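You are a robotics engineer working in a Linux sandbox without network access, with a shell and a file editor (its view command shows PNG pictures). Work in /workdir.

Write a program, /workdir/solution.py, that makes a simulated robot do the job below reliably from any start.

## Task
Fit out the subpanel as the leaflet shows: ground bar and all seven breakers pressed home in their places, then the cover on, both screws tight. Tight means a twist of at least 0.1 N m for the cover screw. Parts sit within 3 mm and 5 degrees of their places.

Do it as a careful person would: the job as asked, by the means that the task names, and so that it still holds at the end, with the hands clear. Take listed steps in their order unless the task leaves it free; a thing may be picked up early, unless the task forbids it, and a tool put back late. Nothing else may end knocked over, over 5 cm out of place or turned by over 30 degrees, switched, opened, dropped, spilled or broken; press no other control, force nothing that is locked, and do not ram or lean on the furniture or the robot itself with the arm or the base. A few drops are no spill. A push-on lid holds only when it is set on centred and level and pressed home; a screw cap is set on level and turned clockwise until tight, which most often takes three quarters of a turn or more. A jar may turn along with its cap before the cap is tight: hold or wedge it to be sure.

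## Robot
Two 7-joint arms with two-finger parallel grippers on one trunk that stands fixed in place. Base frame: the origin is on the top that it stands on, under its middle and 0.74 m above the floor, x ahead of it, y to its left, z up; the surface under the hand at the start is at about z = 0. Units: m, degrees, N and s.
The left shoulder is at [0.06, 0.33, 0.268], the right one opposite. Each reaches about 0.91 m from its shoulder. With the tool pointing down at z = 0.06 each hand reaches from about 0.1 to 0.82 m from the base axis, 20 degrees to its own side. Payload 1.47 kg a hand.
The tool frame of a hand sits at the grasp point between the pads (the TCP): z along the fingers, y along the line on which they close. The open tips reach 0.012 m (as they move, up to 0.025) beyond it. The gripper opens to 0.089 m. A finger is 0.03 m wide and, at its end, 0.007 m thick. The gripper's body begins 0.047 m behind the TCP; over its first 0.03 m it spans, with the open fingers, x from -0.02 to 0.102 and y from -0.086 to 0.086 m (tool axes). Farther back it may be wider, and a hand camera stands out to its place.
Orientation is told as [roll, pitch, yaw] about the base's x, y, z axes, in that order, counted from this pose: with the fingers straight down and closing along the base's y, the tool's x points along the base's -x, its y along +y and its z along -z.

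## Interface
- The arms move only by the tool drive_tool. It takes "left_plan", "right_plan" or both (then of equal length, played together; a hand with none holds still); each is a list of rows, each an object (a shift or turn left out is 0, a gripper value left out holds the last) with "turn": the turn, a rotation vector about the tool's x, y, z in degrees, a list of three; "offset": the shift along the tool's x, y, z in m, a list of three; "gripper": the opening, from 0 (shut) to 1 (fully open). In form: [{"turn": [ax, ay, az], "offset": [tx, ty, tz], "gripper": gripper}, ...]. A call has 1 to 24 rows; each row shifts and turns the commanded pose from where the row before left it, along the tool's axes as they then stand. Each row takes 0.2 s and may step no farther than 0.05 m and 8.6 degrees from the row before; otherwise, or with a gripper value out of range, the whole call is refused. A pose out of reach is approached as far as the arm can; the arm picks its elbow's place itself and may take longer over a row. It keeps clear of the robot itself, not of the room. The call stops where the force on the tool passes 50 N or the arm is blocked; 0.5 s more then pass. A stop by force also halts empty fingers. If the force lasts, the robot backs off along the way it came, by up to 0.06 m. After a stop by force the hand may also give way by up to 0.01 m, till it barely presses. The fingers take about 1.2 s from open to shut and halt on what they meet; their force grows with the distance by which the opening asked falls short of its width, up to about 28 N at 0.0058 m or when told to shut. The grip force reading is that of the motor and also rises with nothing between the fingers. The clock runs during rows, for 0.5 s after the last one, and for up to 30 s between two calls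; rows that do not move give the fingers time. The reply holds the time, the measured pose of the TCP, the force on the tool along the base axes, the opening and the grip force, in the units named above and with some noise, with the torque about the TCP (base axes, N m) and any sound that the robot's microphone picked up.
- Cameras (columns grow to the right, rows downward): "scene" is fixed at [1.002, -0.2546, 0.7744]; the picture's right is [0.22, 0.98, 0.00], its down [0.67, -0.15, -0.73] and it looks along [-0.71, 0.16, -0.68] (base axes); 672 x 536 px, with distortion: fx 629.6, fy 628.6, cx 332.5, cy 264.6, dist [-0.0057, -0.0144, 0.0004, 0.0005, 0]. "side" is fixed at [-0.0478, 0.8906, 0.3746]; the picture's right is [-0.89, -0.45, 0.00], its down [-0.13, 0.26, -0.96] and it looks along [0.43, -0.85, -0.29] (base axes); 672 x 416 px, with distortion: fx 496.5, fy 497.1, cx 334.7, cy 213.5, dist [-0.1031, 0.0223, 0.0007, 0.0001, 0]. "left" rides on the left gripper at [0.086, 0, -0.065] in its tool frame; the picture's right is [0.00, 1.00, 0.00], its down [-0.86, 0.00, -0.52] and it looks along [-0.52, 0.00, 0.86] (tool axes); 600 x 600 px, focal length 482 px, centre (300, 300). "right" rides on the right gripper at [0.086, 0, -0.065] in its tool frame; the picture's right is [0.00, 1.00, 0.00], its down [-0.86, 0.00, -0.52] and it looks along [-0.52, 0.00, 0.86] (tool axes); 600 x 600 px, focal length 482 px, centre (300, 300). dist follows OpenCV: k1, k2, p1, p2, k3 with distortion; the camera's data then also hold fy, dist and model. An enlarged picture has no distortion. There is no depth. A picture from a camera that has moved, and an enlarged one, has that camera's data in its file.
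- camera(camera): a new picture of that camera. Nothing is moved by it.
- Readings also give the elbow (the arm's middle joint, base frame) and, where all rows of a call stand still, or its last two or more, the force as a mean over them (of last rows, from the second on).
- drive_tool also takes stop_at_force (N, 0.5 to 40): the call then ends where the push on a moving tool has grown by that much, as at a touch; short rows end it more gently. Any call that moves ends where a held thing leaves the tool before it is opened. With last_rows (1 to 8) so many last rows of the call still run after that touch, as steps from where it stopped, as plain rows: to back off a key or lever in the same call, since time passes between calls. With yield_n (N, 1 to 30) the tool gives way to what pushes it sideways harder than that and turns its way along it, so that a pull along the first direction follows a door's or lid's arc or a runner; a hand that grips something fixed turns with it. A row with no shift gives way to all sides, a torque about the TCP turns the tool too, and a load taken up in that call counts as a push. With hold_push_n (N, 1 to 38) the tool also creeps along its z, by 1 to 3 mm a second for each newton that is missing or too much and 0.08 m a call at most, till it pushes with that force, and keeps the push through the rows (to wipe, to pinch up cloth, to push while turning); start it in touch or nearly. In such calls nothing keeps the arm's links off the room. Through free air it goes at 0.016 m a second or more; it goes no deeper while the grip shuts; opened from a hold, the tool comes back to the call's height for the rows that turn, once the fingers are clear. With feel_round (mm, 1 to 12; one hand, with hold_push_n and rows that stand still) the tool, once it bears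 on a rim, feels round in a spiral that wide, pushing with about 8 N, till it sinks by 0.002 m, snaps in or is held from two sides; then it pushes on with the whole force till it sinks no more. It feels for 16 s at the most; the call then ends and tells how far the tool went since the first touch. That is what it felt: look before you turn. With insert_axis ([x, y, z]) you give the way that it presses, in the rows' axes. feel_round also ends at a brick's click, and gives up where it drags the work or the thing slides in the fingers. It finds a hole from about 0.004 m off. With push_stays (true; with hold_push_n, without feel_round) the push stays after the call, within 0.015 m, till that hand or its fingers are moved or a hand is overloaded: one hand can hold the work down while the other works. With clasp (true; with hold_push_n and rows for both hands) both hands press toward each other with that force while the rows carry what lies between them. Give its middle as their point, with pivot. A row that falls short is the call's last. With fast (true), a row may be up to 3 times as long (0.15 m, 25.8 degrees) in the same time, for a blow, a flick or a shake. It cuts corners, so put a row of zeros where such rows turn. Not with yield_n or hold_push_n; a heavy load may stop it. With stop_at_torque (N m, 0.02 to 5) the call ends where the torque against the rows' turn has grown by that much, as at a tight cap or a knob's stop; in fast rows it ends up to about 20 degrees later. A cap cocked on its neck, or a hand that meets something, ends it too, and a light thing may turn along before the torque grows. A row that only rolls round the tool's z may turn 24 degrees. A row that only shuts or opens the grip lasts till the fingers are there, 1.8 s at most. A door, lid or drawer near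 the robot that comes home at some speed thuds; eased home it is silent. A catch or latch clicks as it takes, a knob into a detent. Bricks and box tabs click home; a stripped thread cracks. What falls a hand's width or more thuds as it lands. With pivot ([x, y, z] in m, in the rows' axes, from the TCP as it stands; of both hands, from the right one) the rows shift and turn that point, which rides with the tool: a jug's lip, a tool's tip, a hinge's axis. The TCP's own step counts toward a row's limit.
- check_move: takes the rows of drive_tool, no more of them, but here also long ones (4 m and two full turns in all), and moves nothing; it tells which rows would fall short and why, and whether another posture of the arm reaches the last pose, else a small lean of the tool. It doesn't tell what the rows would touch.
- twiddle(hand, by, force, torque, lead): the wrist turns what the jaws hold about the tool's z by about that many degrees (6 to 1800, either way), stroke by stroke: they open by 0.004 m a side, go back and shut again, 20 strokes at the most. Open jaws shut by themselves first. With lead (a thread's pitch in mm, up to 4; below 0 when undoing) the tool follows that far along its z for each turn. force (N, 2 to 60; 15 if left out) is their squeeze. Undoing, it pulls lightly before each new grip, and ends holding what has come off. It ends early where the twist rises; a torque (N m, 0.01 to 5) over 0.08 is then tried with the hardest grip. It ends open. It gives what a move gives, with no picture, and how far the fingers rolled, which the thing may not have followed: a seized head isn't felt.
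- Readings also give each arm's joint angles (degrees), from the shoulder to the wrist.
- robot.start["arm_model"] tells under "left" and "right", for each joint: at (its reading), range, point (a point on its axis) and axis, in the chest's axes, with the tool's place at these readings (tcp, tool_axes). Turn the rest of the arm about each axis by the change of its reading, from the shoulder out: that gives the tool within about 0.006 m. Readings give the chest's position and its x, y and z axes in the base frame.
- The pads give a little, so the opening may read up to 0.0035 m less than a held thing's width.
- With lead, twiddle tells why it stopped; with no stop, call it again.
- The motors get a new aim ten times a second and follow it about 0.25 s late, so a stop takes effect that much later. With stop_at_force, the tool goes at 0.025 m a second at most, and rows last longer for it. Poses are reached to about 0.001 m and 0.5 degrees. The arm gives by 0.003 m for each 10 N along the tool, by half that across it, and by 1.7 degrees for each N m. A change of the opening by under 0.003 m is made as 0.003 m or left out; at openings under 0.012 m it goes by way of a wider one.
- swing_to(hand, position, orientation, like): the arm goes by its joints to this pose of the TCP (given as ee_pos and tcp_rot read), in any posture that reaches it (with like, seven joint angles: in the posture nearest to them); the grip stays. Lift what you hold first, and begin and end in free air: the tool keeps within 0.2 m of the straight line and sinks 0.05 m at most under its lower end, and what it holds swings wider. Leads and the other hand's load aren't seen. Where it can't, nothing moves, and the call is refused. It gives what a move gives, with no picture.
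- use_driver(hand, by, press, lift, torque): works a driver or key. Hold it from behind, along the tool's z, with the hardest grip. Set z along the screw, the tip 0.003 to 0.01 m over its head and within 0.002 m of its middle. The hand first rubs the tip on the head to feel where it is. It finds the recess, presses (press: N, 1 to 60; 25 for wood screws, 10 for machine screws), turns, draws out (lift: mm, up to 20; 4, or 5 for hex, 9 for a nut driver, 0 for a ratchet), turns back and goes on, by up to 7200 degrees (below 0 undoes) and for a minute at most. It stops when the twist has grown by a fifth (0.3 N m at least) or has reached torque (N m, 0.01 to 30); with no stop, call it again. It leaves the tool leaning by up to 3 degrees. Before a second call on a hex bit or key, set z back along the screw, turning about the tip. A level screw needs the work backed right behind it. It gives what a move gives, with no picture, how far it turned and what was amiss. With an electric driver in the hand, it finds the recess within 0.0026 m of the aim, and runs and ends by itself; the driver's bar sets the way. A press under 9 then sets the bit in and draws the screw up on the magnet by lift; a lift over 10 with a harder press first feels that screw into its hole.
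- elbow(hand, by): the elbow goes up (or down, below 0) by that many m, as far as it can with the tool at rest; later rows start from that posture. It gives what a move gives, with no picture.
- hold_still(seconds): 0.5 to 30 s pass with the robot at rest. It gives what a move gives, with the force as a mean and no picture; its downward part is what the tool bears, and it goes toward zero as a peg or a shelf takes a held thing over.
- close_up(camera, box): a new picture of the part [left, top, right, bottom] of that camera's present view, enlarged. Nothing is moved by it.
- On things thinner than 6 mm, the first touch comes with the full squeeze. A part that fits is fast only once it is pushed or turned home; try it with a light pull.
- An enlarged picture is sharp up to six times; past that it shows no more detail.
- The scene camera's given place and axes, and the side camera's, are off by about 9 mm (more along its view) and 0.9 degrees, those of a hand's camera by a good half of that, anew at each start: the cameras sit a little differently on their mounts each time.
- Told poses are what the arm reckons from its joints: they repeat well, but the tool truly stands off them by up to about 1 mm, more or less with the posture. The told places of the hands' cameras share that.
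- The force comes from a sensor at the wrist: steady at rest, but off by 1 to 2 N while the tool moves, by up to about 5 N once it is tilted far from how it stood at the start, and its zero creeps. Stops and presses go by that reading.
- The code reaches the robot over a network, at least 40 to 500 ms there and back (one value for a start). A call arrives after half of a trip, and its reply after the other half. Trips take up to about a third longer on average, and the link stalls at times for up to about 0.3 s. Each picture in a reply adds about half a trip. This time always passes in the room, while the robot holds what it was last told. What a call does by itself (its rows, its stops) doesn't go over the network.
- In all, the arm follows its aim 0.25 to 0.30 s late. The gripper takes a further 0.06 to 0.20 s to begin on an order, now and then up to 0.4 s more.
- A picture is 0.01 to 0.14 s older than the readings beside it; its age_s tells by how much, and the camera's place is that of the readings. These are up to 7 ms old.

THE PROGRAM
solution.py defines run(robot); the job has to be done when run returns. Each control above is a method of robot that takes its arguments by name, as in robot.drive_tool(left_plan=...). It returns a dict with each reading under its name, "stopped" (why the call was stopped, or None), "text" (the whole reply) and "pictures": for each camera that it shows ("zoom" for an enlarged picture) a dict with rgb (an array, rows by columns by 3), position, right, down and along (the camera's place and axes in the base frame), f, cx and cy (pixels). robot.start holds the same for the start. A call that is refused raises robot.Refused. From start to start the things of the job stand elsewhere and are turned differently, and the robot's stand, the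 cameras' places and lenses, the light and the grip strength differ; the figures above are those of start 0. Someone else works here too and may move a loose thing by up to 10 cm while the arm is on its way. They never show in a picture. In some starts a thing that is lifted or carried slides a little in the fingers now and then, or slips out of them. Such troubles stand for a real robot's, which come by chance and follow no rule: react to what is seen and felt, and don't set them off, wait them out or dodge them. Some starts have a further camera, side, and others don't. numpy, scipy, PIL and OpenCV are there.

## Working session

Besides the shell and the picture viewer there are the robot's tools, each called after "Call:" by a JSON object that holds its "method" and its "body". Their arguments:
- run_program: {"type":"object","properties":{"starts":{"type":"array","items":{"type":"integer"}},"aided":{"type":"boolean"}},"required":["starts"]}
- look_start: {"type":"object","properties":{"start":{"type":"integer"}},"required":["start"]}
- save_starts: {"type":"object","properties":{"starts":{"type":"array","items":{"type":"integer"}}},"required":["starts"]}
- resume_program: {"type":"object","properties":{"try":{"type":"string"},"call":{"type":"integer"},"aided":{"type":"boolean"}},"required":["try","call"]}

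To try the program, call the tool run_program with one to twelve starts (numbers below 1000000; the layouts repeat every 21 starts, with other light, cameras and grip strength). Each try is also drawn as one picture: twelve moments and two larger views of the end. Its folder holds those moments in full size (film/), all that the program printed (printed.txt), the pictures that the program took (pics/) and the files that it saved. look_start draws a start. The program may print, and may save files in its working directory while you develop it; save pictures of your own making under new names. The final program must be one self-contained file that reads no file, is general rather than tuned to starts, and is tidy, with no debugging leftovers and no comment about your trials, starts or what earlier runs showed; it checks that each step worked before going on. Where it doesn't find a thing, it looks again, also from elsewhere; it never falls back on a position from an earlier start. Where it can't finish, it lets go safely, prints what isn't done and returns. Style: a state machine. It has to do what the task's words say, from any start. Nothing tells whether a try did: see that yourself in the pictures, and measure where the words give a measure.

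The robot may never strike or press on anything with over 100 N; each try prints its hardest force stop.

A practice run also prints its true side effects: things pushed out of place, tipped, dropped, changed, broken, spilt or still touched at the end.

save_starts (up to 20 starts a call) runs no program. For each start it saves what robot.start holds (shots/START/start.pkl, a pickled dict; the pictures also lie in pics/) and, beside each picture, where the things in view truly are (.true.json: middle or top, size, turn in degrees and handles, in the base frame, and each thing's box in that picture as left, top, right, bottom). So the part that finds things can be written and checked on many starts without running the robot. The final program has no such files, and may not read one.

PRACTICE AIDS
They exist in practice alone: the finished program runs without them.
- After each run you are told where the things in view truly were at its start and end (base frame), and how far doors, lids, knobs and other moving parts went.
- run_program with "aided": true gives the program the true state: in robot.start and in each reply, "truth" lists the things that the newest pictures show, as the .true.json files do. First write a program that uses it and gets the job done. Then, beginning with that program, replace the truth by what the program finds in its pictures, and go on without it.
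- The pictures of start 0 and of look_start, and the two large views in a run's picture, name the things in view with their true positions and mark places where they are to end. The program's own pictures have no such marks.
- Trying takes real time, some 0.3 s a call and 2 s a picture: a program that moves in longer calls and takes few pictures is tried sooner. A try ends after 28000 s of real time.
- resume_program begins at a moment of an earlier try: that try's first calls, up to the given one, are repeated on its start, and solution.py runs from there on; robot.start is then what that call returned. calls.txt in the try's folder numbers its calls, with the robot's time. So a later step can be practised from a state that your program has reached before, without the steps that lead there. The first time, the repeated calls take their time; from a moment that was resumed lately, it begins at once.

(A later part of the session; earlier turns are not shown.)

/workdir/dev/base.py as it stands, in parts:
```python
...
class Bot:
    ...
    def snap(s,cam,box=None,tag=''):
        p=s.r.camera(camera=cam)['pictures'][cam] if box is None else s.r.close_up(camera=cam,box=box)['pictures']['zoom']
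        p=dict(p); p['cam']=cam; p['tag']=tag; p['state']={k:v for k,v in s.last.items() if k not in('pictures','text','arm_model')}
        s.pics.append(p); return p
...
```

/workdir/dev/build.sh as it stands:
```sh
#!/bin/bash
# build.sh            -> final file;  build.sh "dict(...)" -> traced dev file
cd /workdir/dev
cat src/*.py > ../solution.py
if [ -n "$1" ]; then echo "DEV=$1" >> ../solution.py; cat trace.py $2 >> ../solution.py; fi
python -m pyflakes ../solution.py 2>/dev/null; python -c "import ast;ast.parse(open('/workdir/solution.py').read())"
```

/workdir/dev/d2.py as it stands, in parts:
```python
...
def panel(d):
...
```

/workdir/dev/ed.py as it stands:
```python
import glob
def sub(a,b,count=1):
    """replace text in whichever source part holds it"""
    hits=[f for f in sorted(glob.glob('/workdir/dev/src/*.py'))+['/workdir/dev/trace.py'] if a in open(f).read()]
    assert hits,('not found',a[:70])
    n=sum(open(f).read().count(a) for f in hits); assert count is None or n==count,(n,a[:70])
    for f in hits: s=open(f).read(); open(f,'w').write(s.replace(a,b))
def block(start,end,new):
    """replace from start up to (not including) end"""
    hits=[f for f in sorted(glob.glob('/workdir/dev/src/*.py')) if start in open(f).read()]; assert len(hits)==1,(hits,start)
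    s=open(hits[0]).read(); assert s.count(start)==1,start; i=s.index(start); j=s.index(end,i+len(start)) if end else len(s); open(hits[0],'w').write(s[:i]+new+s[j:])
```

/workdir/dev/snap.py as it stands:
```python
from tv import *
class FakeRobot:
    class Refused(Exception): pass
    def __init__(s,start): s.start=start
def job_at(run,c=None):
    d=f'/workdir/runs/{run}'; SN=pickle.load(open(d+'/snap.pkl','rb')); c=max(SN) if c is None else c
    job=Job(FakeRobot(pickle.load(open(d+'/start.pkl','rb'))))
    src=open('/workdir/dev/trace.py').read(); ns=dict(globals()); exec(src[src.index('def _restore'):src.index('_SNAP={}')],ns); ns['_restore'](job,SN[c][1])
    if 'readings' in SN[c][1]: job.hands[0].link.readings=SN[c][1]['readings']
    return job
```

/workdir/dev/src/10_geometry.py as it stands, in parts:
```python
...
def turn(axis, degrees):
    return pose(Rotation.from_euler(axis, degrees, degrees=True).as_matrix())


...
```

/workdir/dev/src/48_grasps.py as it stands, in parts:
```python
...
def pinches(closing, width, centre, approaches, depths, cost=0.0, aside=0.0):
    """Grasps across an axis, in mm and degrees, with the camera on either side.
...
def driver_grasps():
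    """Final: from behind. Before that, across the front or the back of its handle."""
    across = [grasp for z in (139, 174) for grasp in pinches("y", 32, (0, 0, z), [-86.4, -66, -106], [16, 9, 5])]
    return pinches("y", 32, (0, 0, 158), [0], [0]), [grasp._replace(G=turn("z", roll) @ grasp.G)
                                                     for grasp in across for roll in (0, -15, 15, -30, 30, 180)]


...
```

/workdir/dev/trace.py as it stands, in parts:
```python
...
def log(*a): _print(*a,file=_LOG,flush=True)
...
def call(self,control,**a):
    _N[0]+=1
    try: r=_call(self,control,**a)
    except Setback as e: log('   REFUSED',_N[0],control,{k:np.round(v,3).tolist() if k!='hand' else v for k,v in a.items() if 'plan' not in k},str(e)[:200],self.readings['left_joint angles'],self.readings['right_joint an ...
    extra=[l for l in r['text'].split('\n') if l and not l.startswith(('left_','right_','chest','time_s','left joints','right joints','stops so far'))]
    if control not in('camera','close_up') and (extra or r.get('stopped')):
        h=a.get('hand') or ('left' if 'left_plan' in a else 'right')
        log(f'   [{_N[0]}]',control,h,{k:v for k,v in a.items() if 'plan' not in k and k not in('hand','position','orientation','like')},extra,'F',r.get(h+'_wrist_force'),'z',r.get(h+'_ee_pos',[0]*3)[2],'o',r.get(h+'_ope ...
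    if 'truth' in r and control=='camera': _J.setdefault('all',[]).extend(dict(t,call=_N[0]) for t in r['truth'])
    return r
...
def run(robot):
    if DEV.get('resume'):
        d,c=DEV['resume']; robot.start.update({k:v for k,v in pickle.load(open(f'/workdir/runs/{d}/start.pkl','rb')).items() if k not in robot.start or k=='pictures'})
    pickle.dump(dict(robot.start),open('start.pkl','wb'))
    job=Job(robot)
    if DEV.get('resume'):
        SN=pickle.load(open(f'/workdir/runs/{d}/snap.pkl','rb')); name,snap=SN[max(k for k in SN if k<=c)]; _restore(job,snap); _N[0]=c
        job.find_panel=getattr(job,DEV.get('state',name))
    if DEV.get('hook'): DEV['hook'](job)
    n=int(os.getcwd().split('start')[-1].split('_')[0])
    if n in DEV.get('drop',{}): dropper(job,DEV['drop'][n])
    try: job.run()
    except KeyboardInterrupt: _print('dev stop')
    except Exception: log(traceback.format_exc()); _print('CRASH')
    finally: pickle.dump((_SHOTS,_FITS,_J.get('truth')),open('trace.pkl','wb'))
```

```bash
cd /workdir/dev; cat > e14.py <<'E'
from ed import *
block('def driver_grasps():','@functools.cache\ndef makeshift_grasps','''def driver_grasps():
    """Final: from behind. Before that, across its handle; in a tight spot at a slant, or by its shaft."""
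    others = []
    for z, width, cost in ((139, 32, 0.0), (173, 32, 0.0), (70, 6, 2.5)):
        across = (pinches("y", width, (0, 0, z), [-86.4], [16, 9, 5], cost)
                  + pinches("y", width, (0, 0, z), [-71, -101], [4], cost + 0.7)
                  + pinches("y", width, (0, 0, z), [-46, -58, -114, -126], [0.7], cost + 1.0))
        others += [grasp._replace(G=turn("z", roll) @ grasp.G) for grasp in across for roll in (0, -9, 9, -16, 16, 180)]
    return pinches("y", 32, (0, 0, 158), [0], [0]), others


''')
E
python e14.py; python w10.py
```

```text
0 [ 215. -126.] l*  96  2.8 [  5.  -1. 139.] [ 0.2  0.  -1. ] fin 0.2 | r* 117  3.4 [  5.  -1. 139.] [ 0.2  0.  -1. ] fin 0.2
1 [206. 143.] l*  94  6.8 [  1.   0. 173.] [-0.2  0.4 -0.9] fin 0.3 | r*  56  3.3 [  9.  -1. 138.] [ 0.1  0.1 -1. ] fin -1.0
2 [217. 289.] l*   6 11.1 [ 1. -0. 70.] [ 0.2  0.5 -0.9] fin 0.1 | r    0  fin -1.0
3 [ 215. -102.] l*  54  3.5 [  4.  -1. 140.] [ 0.3  0.2 -0.9] fin 0.2 | r*  64  3.7 [  5.  -1. 139.] [ 0.3 -0.  -1. ] fin 0.2
4 [172. 348.] l*  49  6.3 [  1.  -0. 173.] [ 0.1 -0.5 -0.9] fin 0.1 | r    0  fin -1.0
5 [211. 378.] l*  28  6.2 [  1.  -0. 173.] [ 0.2 -0.5 -0.8] fin 0.1 | r    0  fin -1.0
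6 [201. 297.] l*  15  9.1 [  1.  -0. 173.] [ 0.2 -0.5 -0.8] fin 0.1 | r    4  9.0 [ 4.  1. 71.] [-0.1  0.3 -1. ] fin -1.0
7 [ 218. -115.] l*  42  3.6 [  5.  -1. 139.] [ 0.3 -0.  -1. ] fin 0.2 | r*  48  3.9 [  5.  -1. 139.] [ 0.3 -0.  -1. ] fin 0.2
8 [174. 249.] l*  67  8.4 [ 1.  0. 70.] [-0.1  0.5 -0.9] fin 0.1 | r   18  5.7 [ 5.  1. 70.] [-0.3  0.  -1. ] fin -1.0
9 [206. 282.] l*   6  9.9 [  0.  -0. 173.] [ 0.2 -0.6 -0.8] fin 0.1 | r    0  fin -1.0
10 [220. -46.] l*  84  3.5 [  5.  -1. 139.] [ 0.3  0.  -1. ] fin 0.2 | r*  75  3.5 [  5.  -1. 139.] [ 0.3  0.  -1. ] fin 0.1
11 [ 223. -119.] l*  38  3.7 [  5.  -1. 139.] [ 0.3  0.  -1. ] fin 0.2 | r*  49  4.1 [  5.  -1. 139.] [ 0.3  0.  -1. ] fin 0.2
12 [ 164. -135.] l* 120  2.0 [  9.   0. 138.] [-0.  0. -1.] fin 0.2 | r* 128  2.6 [  9.   0. 138.] [-0.  0. -1.] fin 0.2
13 [195. -36.] l* 140  2.3 [  5.   0. 139.] [ 0.  0. -1.] fin 0.2 | r* 135  2.3 [  5.   0. 139.] [ 0.  0. -1.] fin 0.1
14 [ 215. -147.] l*  70  2.9 [  5.  -1. 139.] [ 0.2  0.  -1. ] fin 0.2 | r*  78  3.7 [  5.  -1. 139.] [ 0.2  0.  -1. ] fin 0.1
15 [220. 366.] l*  16  6.7 [  1.  -0. 173.] [ 0.3 -0.5 -0.8] fin 0.1 | r    0  fin -1.0
16 [159.  99.] l*  88  6.4 [ 9.  0. 69.] [ 0. -0. -1.] fin 3.3 | r*  67  6.8 [  5.  -1. 139.] [ 0.3  0.  -1. ] fin -1.0
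17 [147. 451.] l* 102  4.8 [  4.   1. 172.] [-0.2 -0.3 -1. ] fin 0.1 | r    0  fin -1.0
18 [176. 396.] l*  48  5.6 [  4.  -1. 172.] [ 0.1 -0.3 -0.9] fin 0.1 | r    0  fin -1.0
19 [178.  99.] l* 106  3.9 [  4.   0. 140.] [ 0.1  0.2 -1. ] fin 0.3 | r* 126  2.4 [  5.   0. 139.] [ 0. -0. -1.] fin 0.8
20 [160. 196.] l*  83  7.4 [  1.   0. 173.] [-0.3  0.5 -0.9] fin 0.4 | r*  40  4.9 [  1.   0. 139.] [-0.3  0.5 -0.9] fin -1.0
```

```bash
cd /workdir/dev; python - <<'E'
from ed import *
sub('''    if 'truth' in r and control=='camera': ''','''    if 'truth' in r and control=='camera' and DEV.get('truth'): log('   TRUTH',[(t['name'][-6:],t['centre'],t['yaw'],t.get('tilt')) for t in r['truth'] if any(k in t['name'] for k in DEV['truth'])])
    if 'truth' in r and control=='camera': ''')
sub('''    if DEV.get('hook'): DEV['hook'](job)''','''    if DEV.get('resume') and 'todo' not in snap and not snap['steps']:
        import types; job.last_seen=job.world.panel.middle+(-.14,-.05,0)
    if DEV.get('hook'): DEV['hook'](job)''')
E
./build.sh "dict(setbacks=3,resume=('029_start21',684),state='choose',truth=('cover screw','driver'))"; grep -n "^684\|^ *684" ../runs/029_start21/calls.txt | head -2
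```

```text
684:684 1170.3 s close_up
```

Call:
{"method": "resume_program", "body": {"try": "029_start21", "call": 684, "aided": true}}

```text
start 21: the program ran to its end; ended at 1559 s after 160 calls; force stops 0; side effects: none; picture: runs/034_start21/film.png
truly, at the start (base frame, m): steel cover middle [0.38, -0.362, 0.011], turned -92.0 degrees; red double breaker middle [0.446, 0.112, 0.027], turned -174.0 degrees; yellow breaker middle [0.346, 0.17, 0.013], turned -94.0 degrees; yellow breaker middle [0.121, 0.165, 0.013], turned 101.0 degrees; blue breaker middle [0.097, -0.103, 0.013], turned 48.0 degrees; green breaker middle [0.222, 0.183, 0.013], turned -159.0 degrees; yellow breaker middle [0.221, 0.288, 0.035], turned -74.0 degrees; blue breaker middle [0.213, 0.381, 0.013], turned -139.0 degrees; ground bar middle [0.342, 0.304, 0.006], turned 69.0 degrees; cover screw middle [0.475, 0.036, 0.004], turned -5.0 degrees; cover screw middle [0.261, 0.107, 0.004], turned 39.0 degrees; subpanel leaflet middle [0.6, -0.035, 0.133], turned -91.0 degrees; subpanel screwdriver middle [0.215, -0.126, 0.015], turned -76.0 degrees; screw block middle [0.208, 0.068, 0.007], turned -90.0 degrees
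truly, at the end (base frame, m): steel cover middle [0.345, -0.06, 0.069], turned -90.0 degrees; red double breaker middle [0.345, 0.024, 0.047], turned -90.0 degrees; yellow breaker middle [0.345, -0.018, 0.047], turned -90.0 degrees; yellow breaker middle [0.345, -0.13, 0.047], turned -90.0 degrees; blue breaker middle [0.345, -0.074, 0.047], turned -90.0 degrees; green breaker middle [0.345, -0.102, 0.047], turned -90.0 degrees; yellow breaker middle [0.345, -0.046, 0.047], turned -90.0 degrees; blue breaker middle [0.345, -0.158, 0.047], turned -90.0 degrees; ground bar middle [0.283, -0.06, 0.038], turned 90.0 degrees; cover screw middle [0.276, 0.065, 0.058], turned 150.0 degrees; cover screw middle [0.414, -0.184, 0.057], turned -173.0 degrees; blue handwheel middle [0.31, -0.537, 0.01], turned -90.0 degrees; red handwheel middle [0.24, -0.537, 0.01], turned -90.0 degrees; red handwheel middle [0.38, -0.537, 0.01], turned -90.0 degrees; bonnet nut middle [0.31, -0.607, 0.008], turned -90.0 degrees; bonnet nut middle [0.24, -0.607, 0.008], turned -90.0 degrees
The subpanel is fitted out.
```

```bash
cd /workdir/dev; cut -c1-420 ../runs/034_start21/log.txt | grep -v "^   line\|fit refresh\|fit confirm"
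```

```text
choose call 684 t 1170 cpu 2
search call 684 t 1170 cpu 3
   TRUTH [(' screw', [0.276, 0.065, 0.058], 150.0, 0), (' screw', [0.414, -0.184, 0.058], 164.0, 0), ('driver', [0.215, -0.126, 0.015], -76.0, 0)]
   TRUTH [(' screw', [0.276, 0.065, 0.058], 150.0, 0), (' screw', [0.414, -0.184, 0.058], 164.0, 0), ('driver', [0.215, -0.126, 0.015], -76.0, 0)]
   TRUTH [(' screw', [0.276, 0.065, 0.058], 150.0, 0), (' screw', [0.414, -0.184, 0.058], 164.0, 0), ('driver', [0.215, -0.126, 0.015], -76.0, 0)]
   fit polish driver pic686 share 0.73 d[0.1 0.4 0.3] a0.6
   polish driver pics[686, 690, 692] ok [0.92, 0.73, 3.0] at [ 214.5 -126.9   12.7] tilt 87
   fit find driver pic686 share 0.73 d[-0.  -0.1  0. ] a0.1
examine call 692 t 1186 cpu 9
   TRUTH [(' screw', [0.276, 0.065, 0.058], 150.0, 0), (' screw', [0.414, -0.184, 0.058], 164.0, 0), ('driver', [0.215, -0.126, 0.015], -76.0, 0)]
   TRUTH [(' screw', [0.276, 0.065, 0.058], 150.0, 0), (' screw', [0.414, -0.184, 0.058], 164.0, 0), ('driver', [0.215, -0.126, 0.015], -76.0, 0)]
   TRUTH [(' screw', [0.276, 0.065, 0.058], 150.0, 0), (' screw', [0.414, -0.184, 0.058], 164.0, 0), ('driver', [0.215, -0.126, 0.015], -76.0, 0)]
   fit polish driver pic694 share 0.74 d[ 0.4 -0.  -0.2] a1.1
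   polish driver pics[694, 698, 700] ok [0.89, 0.74, 3.0] at [ 214.8 -126.3   12.3] tilt 87
   fit find driver pic694 share 0.75 d[-0. -0.  0.] a0.0
   TRUTH [(' screw', [0.276, 0.065, 0.058], 150.0, 0), (' screw', [0.414, -0.184, 0.058], 164.0, 0), ('driver', [0.215, -0.126, 0.015], -76.0, 0)]
pick call 701 t 1205 cpu 15
   TRUTH [(' screw', [0.276, 0.065, 0.058], 150.0, 0), (' screw', [0.414, -0.184, 0.058], 164.0, 0), ('driver', [0.215, -0.126, 0.015], -76.0, 0)]
   fit pick driver pic704 share 0.59 d[-0.7  0.3 -0. ] a0.8
   feel left left [-0.9  0.4 -0.2] a0.3 F[-1.2 -0.3  0.2]
   close_on left driver 34.1/32.0 at [204.4 -89.5  30.3] lean 9 G [-15.4   2.4 140. ] r[180.   86.4 171. ] F[-1.3  0.1  0.4]
regrip call 709 t 1230 cpu 20
   TRUTH [(' screw', [0.276, 0.065, 0.058], 150.0, 0), (' screw', [0.414, -0.184, 0.058], 164.0, 0), ('driver', [0.214, -0.126, 0.095], -77.0, 0)]
   fit locate_load driver pic710 share 0.70 d[ 0.3 -1.9  2.9] a1.1
   fit locate_load driver pic710 share 0.69 d[ 0.3 -2.4  3.4] a1.6
   fit locate_load driver pic710 share 0.69 d[-0.5 -2.6  8.3] a1.6
   fit locate_load driver pic710 share 0.58 d[ 0.2  2.1 -1.7] a2.7
   fit locate_load driver pic710 share 0.69 d[ 1.3 -7.2  3.3] a1.6
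   fit locate_load driver pic710 share 0.70 d[ 1.  -2.2 -1.5] a1.6
   fit locate_load driver pic710 share 0.44 d[-1.   2.4  2. ] a2.5
   fit locate_load driver pic710 share 0.72 d[ 1.4 -3.  -3.1] a8.3
   fit locate_load driver pic710 share 0.37 d[ 0.5 -1.2  1.7] a2.1
   locate_load left by left d[ 1.9 -0.3 -2.9] a1.1 trust 0.0
   REFUSED 713 swing_to {'hand': 'left', 'position': [0.407, 0.243, 0.268], 'orientation': [159.515, -61.037, 100.635], 'like': [-21.365, 29.955, -2.952, 125.346, 68.138, 130.531, 14.174]} swing_to was refused: it found no way there; nothing moved [38.4, -18.7, -12.6, 112.2, 0.5, 95.1, 17.2] [-40.7, -29.0, -1.3, 122.4, -0.6, 86.8, -1.9]
   [714] check_move left {} ['every row is in reach'] F None z 0 o None
   swing off left [-21.  30.  -3. 125.  68. 131.  14.] [ 25.   4. -26.  -1.   5.  12.  -5.]
   TRUTH [(' screw', [0.276, 0.065, 0.058], 150.0, 0), (' screw', [0.414, -0.184, 0.058], 164.0, 0), ('driver', [0.407, 0.211, 0.241], -81.0, 119)]
   fit locate_load driver pic721 share 0.69 d[ 0.1 -0.8 -0. ] a0.7
   fit locate_load driver pic721 share 0.70 d[ 0.  -1.1 -0.2] a0.9
   fit locate_load driver pic721 share 0.71 d[ 1.   3.2 -2.4] a0.9
   fit locate_load driver pic721 share 0.72 d[-0.4  1.2  4.1] a1.0
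   fit locate_load driver pic721 share 0.69 d[ 0.4 -3.1 -3.7] a1.1
   fit locate_load driver pic721 share 0.59 d[-1.  -5.3  2.7] a2.3
   fit locate_load driver pic721 share 0.71 d[ 1.9  7.4 -4.6] a1.0
   fit locate_load driver pic721 share 0.53 d[ 0.3 -2.1 -0.9] a5.7
   fit locate_load driver pic721 share 0.59 d[ 0.8  4.2 -2.2] a5.9
   locate_load left by left d[0.4 0.2 0.7] a0.7 trust 0.0
   TRUTH [(' screw', [0.276, 0.065, 0.058], 150.0, 0), (' screw', [0.414, -0.184, 0.058], 164.0, 0), ('driver', [0.407, 0.211, 0.241], -81.0, 119)]
   fit locate_load driver pic722 share 0.46 d[-0.3 -0.1  1. ] a0.7
   fit locate_load driver pic722 share 0.71 d[-1.5 -7.2  2.9] a2.0
   fit locate_load driver pic722 share 0.72 d[-0.6 -3.3  0.7] a2.3
   fit locate_load driver pic722 share 0.54 d[-1.2 -2.3  0.9] a2.8
   fit locate_load driver pic722 share 0.69 d[-1.2 -3.2  0.7] a1.1
   fit locate_load driver pic722 share 0.56 d[-2.  -5.9  2.1] a1.9
   fit locate_load driver pic722 share 0.70 d[ 0.4  0.5 -1.6] a2.4
   fit locate_load driver pic722 share 0.49 d[ 0.9 -1.4 -2.6] a1.1
   fit locate_load driver pic722 share 0.73 d[-0.  -1.7 -0.4] a5.6
   locate_load left by right d[ 0.8 -0.1  7.8] a2.0 trust 0.0
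   feel right left [ 0.2 -0.4  0.6] a0.3 F[1.  0.5 0.4]
   close_on right driver 6.0/6.0 at [409.3 180.1 221.2] lean 54 G [ 8.8 -0.  70.6] r[180.   86.4  -0. ] F[2.3 0.2 0.1]
regrip call 728 t 1270 cpu 22
   TRUTH [(' screw', [0.276, 0.065, 0.058], 150.0, 0), (' screw', [0.414, -0.184, 0.058], 164.0, 0), ('driver', [0.407, 0.211, 0.24], -82.0, 119)]
   fit locate_load driver pic729 share 0.83 d[-0.  -0.1  0. ] a0.4
   locate_load right by right d[ 0.   0.  -0.1] a0.4 trust 0.0
   TRUTH [(' screw', [0.276, 0.065, 0.058], 150.0, 0), (' screw', [0.414, -0.184, 0.058], 164.0, 0), ('driver', [0.287, 0.168, 0.25], 168.0, 86)]
   fit locate_load driver pic734 share 0.89 d[0.3 0.1 0. ] a0.4
   locate_load right by right d[-0.1 -0.3 -0. ] a0.4 trust 0.0
   TRUTH [(' screw', [0.276, 0.065, 0.058], 150.0, 0), (' screw', [0.414, -0.184, 0.058], 164.0, 0), ('driver', [0.287, 0.168, 0.25], 168.0, 86)]
   fit locate_load driver pic735 share 0.68 d[0.2 1.4 0.6] a1.0
   fit locate_load driver pic735 share 0.67 d[0.4 1.1 5.3] a0.8
   fit locate_load driver pic735 share 0.69 d[ 2.6 -2.7  5.5] a0.7
   fit locate_load driver pic735 share 0.58 d[-0.6  1.5 -6.2] a0.9
   fit locate_load driver pic735 share 0.71 d[0.2 0.8 0.9] a0.7
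   fit locate_load driver pic735 share 0.57 d[0.3 0.8 0.8] a4.7
   fit locate_load driver pic735 share 0.74 d[ 4.7 -6.4  5.1] a0.9
   fit locate_load driver pic735 share 0.58 d[ 5.3 -7.6  9.1] a3.0
   fit locate_load driver pic735 share 0.39 d[-1.1  2.7 -0.8] a1.7
   locate_load right by left d[-0.7 -0.8  1.1] a1.0 trust 0.0
   feel left left [0.2 0.  0. ] a0.3 F[-1.1  0.   0.1]
   close_on left driver 33.5/32.0 at [295.7 166.8 329.3] lean 4 G [  0.    0.  182.7] r[180.   0.   0.] F[-2.4 -0.8  0.4]
regrip call 740 t 1288 cpu 23
   TRUTH [(' screw', [0.276, 0.065, 0.058], 150.0, 0), (' screw', [0.414, -0.184, 0.058], 164.0, 0), ('driver', [0.288, 0.168, 0.25], 167.0, 86)]
   fit locate_load driver pic741 share 0.66 d[-0.4  1.4  1.3] a1.1
   fit locate_load driver pic741 share 0.73 d[0.1 0.7 3.4] a1.2
   fit locate_load driver pic741 share 0.63 d[-0.8  3.   6.4] a3.9
   fit locate_load driver pic741 share 0.30 d[-0.2 -1.1 -2.6] a1.6
   fit locate_load driver pic741 share 0.74 d[ 2.5 -3.7  3.2] a1.2
   fit locate_load driver pic741 share 0.75 d[-0.1  0.5 -1.3] a1.3
   fit locate_load driver pic741 share 0.42 d[ 1.2 -2.8 -0.1] a2.4
   fit locate_load driver pic741 share 0.32 d[-0.5  1.1 -4.4] a0.4
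   fit locate_load driver pic741 share 0.63 d[ 4.4 -7.1  2.1] a5.9
   locate_load left by left d[-1.4 -0.2 -1.3] a1.1 trust 0.0
carry call 741 t 1288 cpu 23
   TRUTH [(' screw', [0.276, 0.065, 0.058], 150.0, 0), (' screw', [0.414, -0.184, 0.058], 164.0, 0), ('driver', [0.276, 0.068, 0.25], 91.0, 87)]
   fit locate_load driver pic744 share 0.61 d[ 0.  -0.3  1.2] a0.1
   fit locate_load driver pic744 share 0.70 d[-0.1 -0.6  3. ] a0.9
   fit locate_load driver pic744 share 0.60 d[-0.   1.8  5.7] a3.2
   fit locate_load driver pic744 share 0.61 d[-0.   6.4  1.5] a3.2
   fit locate_load driver pic744 share 0.71 d[-0.  -5.6  2.9] a0.7
   fit locate_load driver pic744 share 0.71 d[-0.1 -1.2 -1.1] a0.7
   fit locate_load driver pic744 share 0.38 d[-0.2 -5.5  1.2] a4.4
   fit locate_load driver pic744 share 0.39 d[-0.7  1.1 -1.3] a0.8
   fit locate_load driver pic744 share 0.62 d[-0.  -9.2  0.5] a6.9
   locate_load left by left d[ 0.3 -0.  -1.2] a0.1 trust 0.0
   fit panel_in panel+ pic744 share 0.84 d[ 0.1  1.  -0.3] a0.2
   feel left left [-0.7 -0.3 -0.3] a0.1 F[-0.9 -0.2  0.1]
tighten call 747 t 1300 cpu 24
   TRUTH [(' screw', [0.276, 0.065, 0.058], 150.0, 0), (' screw', [0.414, -0.184, 0.058], 164.0, 0), ('driver', [0.277, 0.071, 0.182], 91.0, 87)]
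   fit locate_load driver pic748 share 0.73 d[ 0.  -0.4  1. ] a0.3
   fit locate_load driver pic748 share 0.73 d[ 0.  -0.5  1.8] a0.7
   fit locate_load driver pic748 share 0.65 d[0.2 1.7 4.2] a2.4
   fit locate_load driver pic748 share 0.66 d[ 0.2  6.5 -0.5] a2.5
   fit locate_load driver pic748 share 0.74 d[ 0.  -5.5  1.5] a0.5
   fit locate_load driver pic748 share 0.71 d[-0.  -1.8 -1.2] a0.1
   fit locate_load driver pic748 share 0.66 d[0.6 6.  4.5] a6.2
   fit locate_load driver pic748 share 0.72 d[-0.2  8.2  3.3] a9.3
   fit locate_load driver pic748 share 0.63 d[ 0.3 -8.9 -1.4] a7.5
   locate_load left by left d[ 0.4 -0.  -1. ] a0.3 trust 0.0
   fit panel_in panel+ pic748 share 0.83 d[ 0.4  0.3 -0.5] a0.4
   [751] use_driver left {'by': 3600, 'press': 10, 'lift': 4, 'torque': 0.25} ['turned: 347.0', 'stopped: the bit has left its recess'] F [-1.0, -0.2, 0.1] z 0.2405 o 0.0331
tick_off call 752 t 1342 cpu 24
>> Done: near screw tight.
choose call 752 t 1342 cpu 24
regrip call 752 t 1342 cpu 25
   TRUTH [(' screw', [0.276, 0.065, 0.058], 150.0, 0), (' screw', [0.414, -0.184, 0.058], 164.0, 0), ('driver', [0.277, 0.078, 0.251], 88.0, 78)]
   fit locate_load driver pic753 share 0.34 d[ 0.2  1.5 -0.9] a1.1
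   fit locate_load driver pic753 share 0.40 d[ 0.2  1.9 -4.5] a0.8
   fit locate_load driver pic753 share 0.42 d[ 0.2  2.6 -0.8] a0.9
   fit locate_load driver pic753 share 0.44 d[ 0.3  7.4 -5.1] a1.2
   fit locate_load driver pic753 share 0.59 d[ 0.1 -0.7  6.2] a5.3
   fit locate_load driver pic753 share 0.60 d[0.1 4.1 1.8] a5.6
   fit locate_load driver pic753 share 0.41 d[0.4 5.5 0.4] a3.5
   fit locate_load driver pic753 share 0.31 d[-1.   7.8 -1.7] a7.1
   fit locate_load driver pic753 share 0.76 d[ 0.5 -2.3  1.2] a1.9
   locate_load left by left d[-8.  -0.5 -2.2] a8.2 trust 0.0
   TRUTH [(' screw', [0.276, 0.065, 0.058], 150.0, 0), (' screw', [0.414, -0.184, 0.058], 164.0, 0), ('driver', [0.411, -0.198, 0.145], -94.0, 46)]
   fit locate_load driver pic757 share 0.75 d[ 0.3  0.1 -0.2] a0.2
   locate_load left by left d[-0.1  0.3 -0.1] a0.2 trust 0.0
   TRUTH [(' screw', [0.276, 0.065, 0.058], 150.0, 0), (' screw', [0.414, -0.184, 0.058], 164.0, 0), ('driver', [0.411, -0.198, 0.145], -94.0, 46)]
   fit locate_load driver pic758 share 0.66 d[ 0.9 -2.4  0.7] a0.6
   fit locate_load driver pic758 share 0.90 d[ 3.9 -1.5  5.1] a1.5
   fit locate_load driver pic758 share 0.87 d[5.  3.  6.6] a1.4
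   fit locate_load driver pic758 share 0.58 d[ 1.2 -4.1 -0.9] a2.1
   fit locate_load driver pic758 share 0.87 d[0.7 0.4 2.4] a1.5
   fit locate_load driver pic758 share 0.80 d[ 1.5 -5.3  1.5] a5.1
   fit locate_load driver pic758 share 0.70 d[4.9 5.7 6.1] a1.4
   fit locate_load driver pic758 share 0.46 d[ 8.2 -3.9  8.1] a3.7
   fit locate_load driver pic758 share 0.55 d[-4.5 -1.6 -4.9] a6.4
   locate_load left by right d[-6.4 -1.2 -1.1] a1.5 trust 0.0
   feel right left [-0.4  0.2  0.2] a0.1 F[0.9 1.2 0.1]
   close_on right driver 6.0/6.0 at [ 412.4 -227.   147.4] lean 33 G [-8.4  2.4 70.6] r[180.  -86.4 -16. ] F[-0.2  1.   0.9]
regrip call 764 t 1362 cpu 27
   TRUTH [(' screw', [0.276, 0.065, 0.058], 150.0, 0), (' screw', [0.414, -0.184, 0.058], 164.0, 0), ('driver', [0.412, -0.198, 0.144], -95.0, 46)]
   fit locate_load driver pic765 share 0.42 d[ 0.4  0.7 -0.2] a0.4
   fit locate_load driver pic765 share 0.70 d[-0.8 -0.3 -2.6] a0.5
   fit locate_load driver pic765 share 0.70 d[ 1.5 -1.4  1.2] a0.8
   fit locate_load driver pic765 share 0.68 d[-1.3 -5.2 -3.5] a0.5
   fit locate_load driver pic765 share 0.69 d[-1.1  4.1 -2.8] a1.6
   fit locate_load driver pic765 share 0.40 d[-1.3  1.2 -1.8] a1.7
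   fit locate_load driver pic765 share 0.69 d[ 3.6 -2.3  4.8] a1.7
   fit locate_load driver pic765 share 0.15 d[-1.1 -0.8 -1.1] a2.1
   fit locate_load driver pic765 share 0.70 d[ 1.9 -3.2  1.7] a10.2
   locate_load right by right d[-0.9  0.7  2.5] a0.5 trust 0.0
   TRUTH [(' screw', [0.276, 0.065, 0.058], 150.0, 0), (' screw', [0.414, -0.184, 0.058], 164.0, 0), ('driver', [0.278, 0.165, 0.219], -67.0, 81)]
   fit locate_load driver pic771 share 0.75 d[-0.1  0.   0. ] a0.3
   locate_load right by right d[ 0.1 -0.   0.1] a0.3 trust 0.0
   TRUTH [(' screw', [0.276, 0.065, 0.058], 150.0, 0), (' screw', [0.414, -0.184, 0.058], 164.0, 0), ('driver', [0.278, 0.165, 0.219], -67.0, 81)]
   fit locate_load driver pic772 share 0.73 d[-0.9  0.6 -0.5] a1.2
   fit locate_load driver pic772 share 0.75 d[-0.3  0.7  1.3] a1.7
   fit locate_load driver pic772 share 0.76 d[ 3.8 -1.9  2.3] a1.6
   fit locate_load driver pic772 share 0.74 d[ 0.2 -0.4 -3.1] a1.6
   fit locate_load driver pic772 share 0.75 d[-1.4  1.7  3.8] a1.2
   fit locate_load driver pic772 share 0.56 d[ 0.6  0.2 -5.8] a5.9
   fit locate_load driver pic772 share 0.75 d[ 8.  -4.4  3.1] a1.6
   fit locate_load driver pic772 share 0.31 d[-2.4  0.9  1. ] a0.2
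   fit locate_load driver pic772 share 0.24 d[2.7 0.1 4.3] a2.0
   locate_load right by left d[-0.2  0.1  1.2] a1.2 trust 0.0
   feel left left [0.6 0.3 0.2] a0.3 F[-1.2 -0.6  0.1]
   close_on left driver 33.1/32.0 at [272.7 183.  301.4] lean 12 G [  0.    0.  182.7] r[180.   0. 180.] F[-1.  -0.3  0.4]
regrip call 778 t 1383 cpu 28
   TRUTH [(' screw', [0.276, 0.065, 0.058], 150.0, 0), (' screw', [0.414, -0.184, 0.058], 164.0, 0), ('driver', [0.278, 0.165, 0.218], -67.0, 81)]
   fit locate_load driver pic779 share 0.74 d[ 1.1  0.2 -0.2] a0.2
   fit locate_load driver pic779 share 0.73 d[ 0.8  0.3 -0. ] a0.4
   fit locate_load driver pic779 share 0.73 d[0.4 1.1 3.4] a0.2
   fit locate_load driver pic779 share 0.74 d[-3.9  1.8  0.2] a0.7
   fit locate_load driver pic779 share 0.62 d[ 8.3 -1.5  4.3] a2.6
   fit locate_load driver pic779 share 0.61 d[ 4.7 -1.3  0.4] a3.8
   fit locate_load driver pic779 share 0.57 d[-4.6  2.6  2.2] a5.0
   fit locate_load driver pic779 share 0.52 d[-6.   2.5  2.5] a5.8
   fit locate_load driver pic779 share 0.71 d[11.2 -2.9  0.1] a9.5
   locate_load left by left d[ 0.9 -0.5  0.2] a0.2 trust 0.0
carry call 779 t 1383 cpu 28
   TRUTH [(' screw', [0.276, 0.065, 0.058], 150.0, 0), (' screw', [0.414, -0.184, 0.058], 164.0, 0), ('driver', [0.413, -0.187, 0.247], -83.0, 86)]
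   fit locate_load driver pic783 share 0.75 d[-0.  -0.1  0.2] a0.1
   fit locate_load driver pic783 share 0.77 d[0.  0.3 0.2] a0.7
   fit locate_load driver pic783 share 0.75 d[0.  0.3 3.9] a0.1
   fit locate_load driver pic783 share 0.76 d[-0.   5.2  0.7] a0.9
   fit locate_load driver pic783 share 0.68 d[-0.4 -7.6  2.9] a2.3
   fit locate_load driver pic783 share 0.69 d[-0.3 -2.7 -1.3] a2.0
   fit locate_load driver pic783 share 0.50 d[-0.7 -7.  -0.4] a6.7
   fit locate_load driver pic783 share 0.34 d[-0.5 -3.1 -2.2] a4.1
   fit locate_load driver pic783 share 0.77 d[ -0.  -10.6  -0.4] a9.2
   locate_load left by left d[ 0.1  0.  -0.2] a0.1 trust 0.0
   fit panel_in panel+ pic783 share 0.80 d[-0.2  0.6  0. ] a0.4
   feel left left [ 0.3  0.  -0.1] a0.2 F[-1.1 -0.5 -0.6]
tighten call 786 t 1398 cpu 29
   TRUTH [(' screw', [0.276, 0.065, 0.058], 150.0, 0), (' screw', [0.414, -0.184, 0.058], 164.0, 0), ('driver', [0.414, -0.186, 0.18], -84.0, 86)]
   fit locate_load driver pic787 share 0.71 d[-0.2  0.4 -0.1] a0.6
   fit locate_load driver pic787 share 0.71 d[-0.2  0.4  0.8] a1.3
   fit locate_load driver pic787 share 0.75 d[-0.1  0.6  3.5] a0.1
   fit locate_load driver pic787 share 0.70 d[-0.1  6.7 -1.3] a2.1
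   fit locate_load driver pic787 share 0.70 d[-0.4 -7.3  3.1] a2.0
   fit locate_load driver pic787 share 0.62 d[-0.6 -3.8  0.3] a3.5
   fit locate_load driver pic787 share 0.57 d[0.  6.5 2.5] a5.7
   fit locate_load driver pic787 share 0.37 d[ 0.1 -3.4 -0.6] a2.8
   fit locate_load driver pic787 share 0.72 d[ -0.1 -10.4   0.1] a8.7
   locate_load left by left d[-0.4  0.2  0.1] a0.6 trust 0.0
   fit panel_in panel+ pic787 share 0.79 d[-0.5  0.8 -0.3] a0.3
   [790] use_driver left {'by': 3600, 'press': 10, 'lift': 4, 'torque': 0.25} ['turned: 101.0', 'stopped: the bit has found no recess'] F [-0.9, -0.5, -0.9] z 0.2509 o 0.0331
tick_off call 791 t 1456 cpu 29
>> Done: far screw tight.
choose call 791 t 1456 cpu 29
regrip call 791 t 1456 cpu 30
   TRUTH [(' screw', [0.276, 0.065, 0.058], 150.0, 0), (' screw', [0.414, -0.184, 0.057], -173.0, 0), ('driver', [0.414, -0.18, 0.247], 30.0, 91)]
   fit locate_load driver pic792 share 0.70 d[0.9 3.9 1.2] a3.2
   fit locate_load driver pic792 share 0.71 d[0.9 4.9 1.2] a4.8
   fit locate_load driver pic792 share 0.45 d[ 0.6 -3.  -1.7] a4.2
   fit locate_load driver pic792 share 0.39 d[ 0.6  0.7 -1. ] a1.7
   fit locate_load driver pic792 share 0.63 d[ 0.8 -2.6  3.7] a2.2
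   fit locate_load driver pic792 share 0.65 d[ 0.7  1.3 -0.2] a1.3
   fit locate_load driver pic792 share 0.38 d[ 0.7  0.2 -1. ] a1.4
   fit locate_load driver pic792 share 0.42 d[-0.6  2.7 -2.5] a1.0
   fit locate_load driver pic792 share 0.72 d[ 1.1 -5.9  0.4] a5.3
   locate_load left by left d[-3.9 -0.9 -1.2] a3.2 trust 0.0
   REFUSED 794 swing_to {'hand': 'left', 'position': [0.384, -0.131, 0.234], 'orientation': [-35.448, -48.242, -47.287], 'like': [42.449, 2.183, 3.918, 128.351, 87.588, 36.064, 92.087]} swing_to was refused: it found no way there; nothing moved [49.4, 34.3, 11.7, 52.8, -7.2, 93.3, -30.9] [-42.4, -28.9, 0.0, 122.3, -0.1, 86.9, -2.5]
   [795] check_move left {} ['every row is in reach'] F None z 0 o None
   TRUTH [(' screw', [0.276, 0.065, 0.058], 150.0, 0), (' screw', [0.414, -0.184, 0.057], -173.0, 0), ('driver', [0.383, -0.205, 0.19], -92.0, 141)]
   fit locate_load driver pic802 share 0.77 d[ 0.4 -0.3  0.4] a1.0
   locate_load left by left d[-0.6  0.1  0. ] a1.0 trust 0.0
   TRUTH [(' screw', [0.276, 0.065, 0.058], 150.0, 0), (' screw', [0.414, -0.184, 0.057], -173.0, 0), ('driver', [0.383, -0.205, 0.19], -92.0, 141)]
   fit locate_load driver pic803 share 0.66 d[-0.5 -0.6 -0.8] a1.5
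   fit locate_load driver pic803 share 0.70 d[ 0.6 -4.5  0.4] a1.2
   fit locate_load driver pic803 share 0.76 d[ 2.2 -4.8  4.4] a1.1
   fit locate_load driver pic803 share 0.61 d[ 1.2 -0.6  2.1] a1.5
   fit locate_load driver pic803 share 0.65 d[-1.5 -2.8 -3.4] a2.3
   fit locate_load driver pic803 share 0.61 d[-0.4 -5.9 -3.3] a3.2
   fit locate_load driver pic803 share 0.53 d[-0.   2.1  0.5] a3.9
   fit locate_load driver pic803 share 0.64 d[ 5.1 -9.1  7.5] a7.3
   fit locate_load driver pic803 share 0.55 d[0.4 3.  1.8] a1.2
   locate_load left by right d[ 0.6 -0.3  1. ] a1.5 trust 0.0
   feel right left [ 0.2 -0.3 -0.5] a0.4 F[1.7 1.7 0.1]
   close_on right driver 6.0/6.0 at [ 387.1 -232.3  184.7] lean 36 G [ 8.8 -0.  70.6] r[180.   86.4  -0. ] F[0.9 1.5 0.8]
regrip call 809 t 1499 cpu 31
   TRUTH [(' screw', [0.276, 0.065, 0.058], 150.0, 0), (' screw', [0.414, -0.184, 0.057], -173.0, 0), ('driver', [0.383, -0.204, 0.189], -93.0, 141)]
   fit locate_load driver pic810 share 0.67 d[-0.4  0.1  0.2] a0.4
   fit locate_load driver pic810 share 0.83 d[-0.4 -1.  -0.6] a4.1
   fit locate_load driver pic810 share 0.56 d[-0.3  1.  -0.1] a2.7
   fit locate_load driver pic810 share 0.78 d[-0.4 -1.5 -0.7] a3.9
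   fit locate_load driver pic810 share 0.78 d[ 0.1 -5.3 -1.6] a2.8
   fit locate_load driver pic810 share 0.83 d[ 0.5 -1.4  0.4] a0.5
   fit locate_load driver pic810 share 0.61 d[-0.5  1.9 -0.1] a5.3
   fit locate_load driver pic810 share 0.72 d[ 0.5 -3.   0.4] a3.6
   fit locate_load driver pic810 share 0.61 d[0.  2.8 1. ] a6.4
   locate_load right by right d[1.1 0.3 0.3] a4.1 trust 0.0
   TRUTH [(' screw', [0.276, 0.065, 0.058], 150.0, 0), (' screw', [0.414, -0.184, 0.057], -173.0, 0), ('driver', [0.4, 0.14, 0.225], 42.0, 69)]
   fit locate_load driver pic816 share 0.78 d[-0.3 -0.  -0.1] a0.2
   locate_load right by right d[-0.1  0.3  0. ] a0.2 trust 0.0
   TRUTH [(' screw', [0.276, 0.065, 0.058], 150.0, 0), (' screw', [0.414, -0.184, 0.057], -173.0, 0), ('driver', [0.4, 0.14, 0.225], 42.0, 69)]
   fit locate_load driver pic817 share 0.39 d[ 0.4 -0.8  1.1] a0.7
   fit locate_load driver pic817 share 0.81 d[ 3.1  2.9 -2.1] a4.0
   fit locate_load driver pic817 share 0.67 d[ 4.  -2.7 -3.1] a0.4
   fit locate_load driver pic817 share 0.81 d[0.7 1.4 1.9] a4.1
   fit locate_load driver pic817 share 0.44 d[ 2.9  0.3 -2.5] a1.8
   fit locate_load driver pic817 share 0.80 d[ 1.9  6.9 -1.1] a3.6
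   fit locate_load driver pic817 share 0.38 d[ 2.1 -3.8  1.3] a3.3
   fit locate_load driver pic817 share 0.28 d[ 1.  -2.1  0.8] a2.1
   fit locate_load driver pic817 share 0.77 d[0.7 6.9 1.1] a5.3
   locate_load right by left d[ 4.2 -1.7  1.6] a4.0 trust 0.0
   feel left left [ 0.   0.2 -0.2] a0.1 F[-1.1 -0.4  0.6]
   close_on left driver 33.5/32.0 at [380.6 140.7 261.2] lean 66 G [-15.4   2.4 140. ] r[180.   86.4 171. ] F[-1.1 -0.3  0.9]
regrip call 822 t 1520 cpu 33
   TRUTH [(' screw', [0.276, 0.065, 0.058], 150.0, 0), (' screw', [0.414, -0.184, 0.057], -173.0, 0), ('driver', [0.4, 0.139, 0.225], 42.0, 69)]
   fit locate_load driver pic823 share 0.67 d[-0.3 -0.5 -0.2] a0.5
   fit locate_load driver pic823 share 0.68 d[-0.3 -0.6 -0.2] a0.6
   fit locate_load driver pic823 share 0.68 d[-1.1  3.9  1.9] a0.7
   fit locate_load driver pic823 share 0.66 d[-2.2 -1.8  3.2] a1.2
   fit locate_load driver pic823 share 0.67 d[ 2.   1.5 -4. ] a0.5
   fit locate_load driver pic823 share 0.71 d[ 0.4 -5.  -2.2] a0.5
   fit locate_load driver pic823 share 0.58 d[-0.6  7.6  1.2] a0.6
   fit locate_load driver pic823 share 0.69 d[ 1.  -6.  -3.5] a9.0
   fit locate_load driver pic823 share 0.62 d[-1.1  5.   1.9] a7.7
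   locate_load left by left d[-0.2 -0.3  0.5] a0.5 trust 0.0
carry call 823 t 1520 cpu 33
   TRUTH [(' screw', [0.276, 0.065, 0.058], 150.0, 0), (' screw', [0.414, -0.184, 0.057], -173.0, 0), ('driver', [0.215, -0.125, 0.098], -77.0, 5)]
   fit locate_load driver pic827 share 0.74 d[ 0.2 -0.7  0.3] a0.3
   fit locate_load driver pic827 share 0.76 d[ 0.3 -0.9  0.2] a0.3
   fit locate_load driver pic827 share 0.74 d[-0.5 -1.1  5.1] a0.3
   fit locate_load driver pic827 share 0.76 d[-0.8  3.9  0.4] a0.4
   fit locate_load driver pic827 share 0.74 d[ 1.3 -5.5  0.3] a0.4
   fit locate_load driver pic827 share 0.78 d[ 0.9 -0.6 -4.4] a0.5
   fit locate_load driver pic827 share 0.47 d[ 0.4 -1.6  2.7] a5.6
   fit locate_load driver pic827 share 0.77 d[ 1.3 -1.3 -5.9] a9.3
   fit locate_load driver pic827 share 0.73 d[-0.6 -1.5  6.7] a10.1
   locate_load left by left d[ 0.7 -0.1 -0.3] a0.3 trust 0.0
   fit panel_in panel+ pic827 share 1.00 d[0.5 0.  0.4] a0.2
   feel left left [ 0.  -0.2  0.1] a0.3 F[-0.8 -0.5 -0.5]
put_back call 830 t 1534 cpu 34
   TRUTH [(' screw', [0.276, 0.065, 0.058], 150.0, 0), (' screw', [0.414, -0.184, 0.057], -173.0, 0), ('driver', [0.215, -0.125, 0.03], -76.0, 5)]
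   fit locate_load driver pic831 share 0.72 d[ 0.1 -0.3 -0.4] a0.6
   fit locate_load driver pic831 share 0.71 d[ 0.2 -0.2 -0.5] a0.7
   fit locate_load driver pic831 share 0.68 d[-0.6 -0.5  4.4] a0.7
   fit locate_load driver pic831 share 0.76 d[-1.   4.4 -0.1] a0.4
   fit locate_load driver pic831 share 0.69 d[ 1.2 -4.3 -0.9] a1.2
   fit locate_load driver pic831 share 0.71 d[ 0.9 -0.  -5.3] a0.5
   fit locate_load driver pic831 share 0.52 d[ 0.2 -1.4  2.7] a6.1
   fit locate_load driver pic831 share 0.73 d[ 1.3 -0.9 -6.9] a10.3
   fit locate_load driver pic831 share 0.69 d[-0.8 -0.6  6.1] a9.1
   locate_load left by left d[0.3 0.  0.4] a0.6 trust 0.0
   fit panel_in panel+ pic831 share 0.00 d[0. 0. 0.] a0.0
   [833] drive_tool left {'stop_at_force': 2.5} ["stopped in row 7 (left hand): the force on the tool changed by as much as was asked; the commanded pose now lies on the row's line, as far along as the tool got"] F [-0.7, -0.3, 0.4] z 0.034 o 0.0335
   feel left left [ 0.2  0.2 -4.3] a0.3 F[-0.7 -0.3  0.4]
check_driver call 835 t 1541 cpu 34
   TRUTH [(' screw', [0.276, 0.065, 0.058], 150.0, 0), (' screw', [0.414, -0.184, 0.057], -173.0, 0), ('driver', [0.215, -0.124, 0.015], -77.0, 0)]
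tick_off call 839 t 1547 cpu 35
>> Done: screwdriver back in its place.
choose call 839 t 1547 cpu 35
finish call 839 t 1547 cpu 35
>> The subpanel is fitted out.
```

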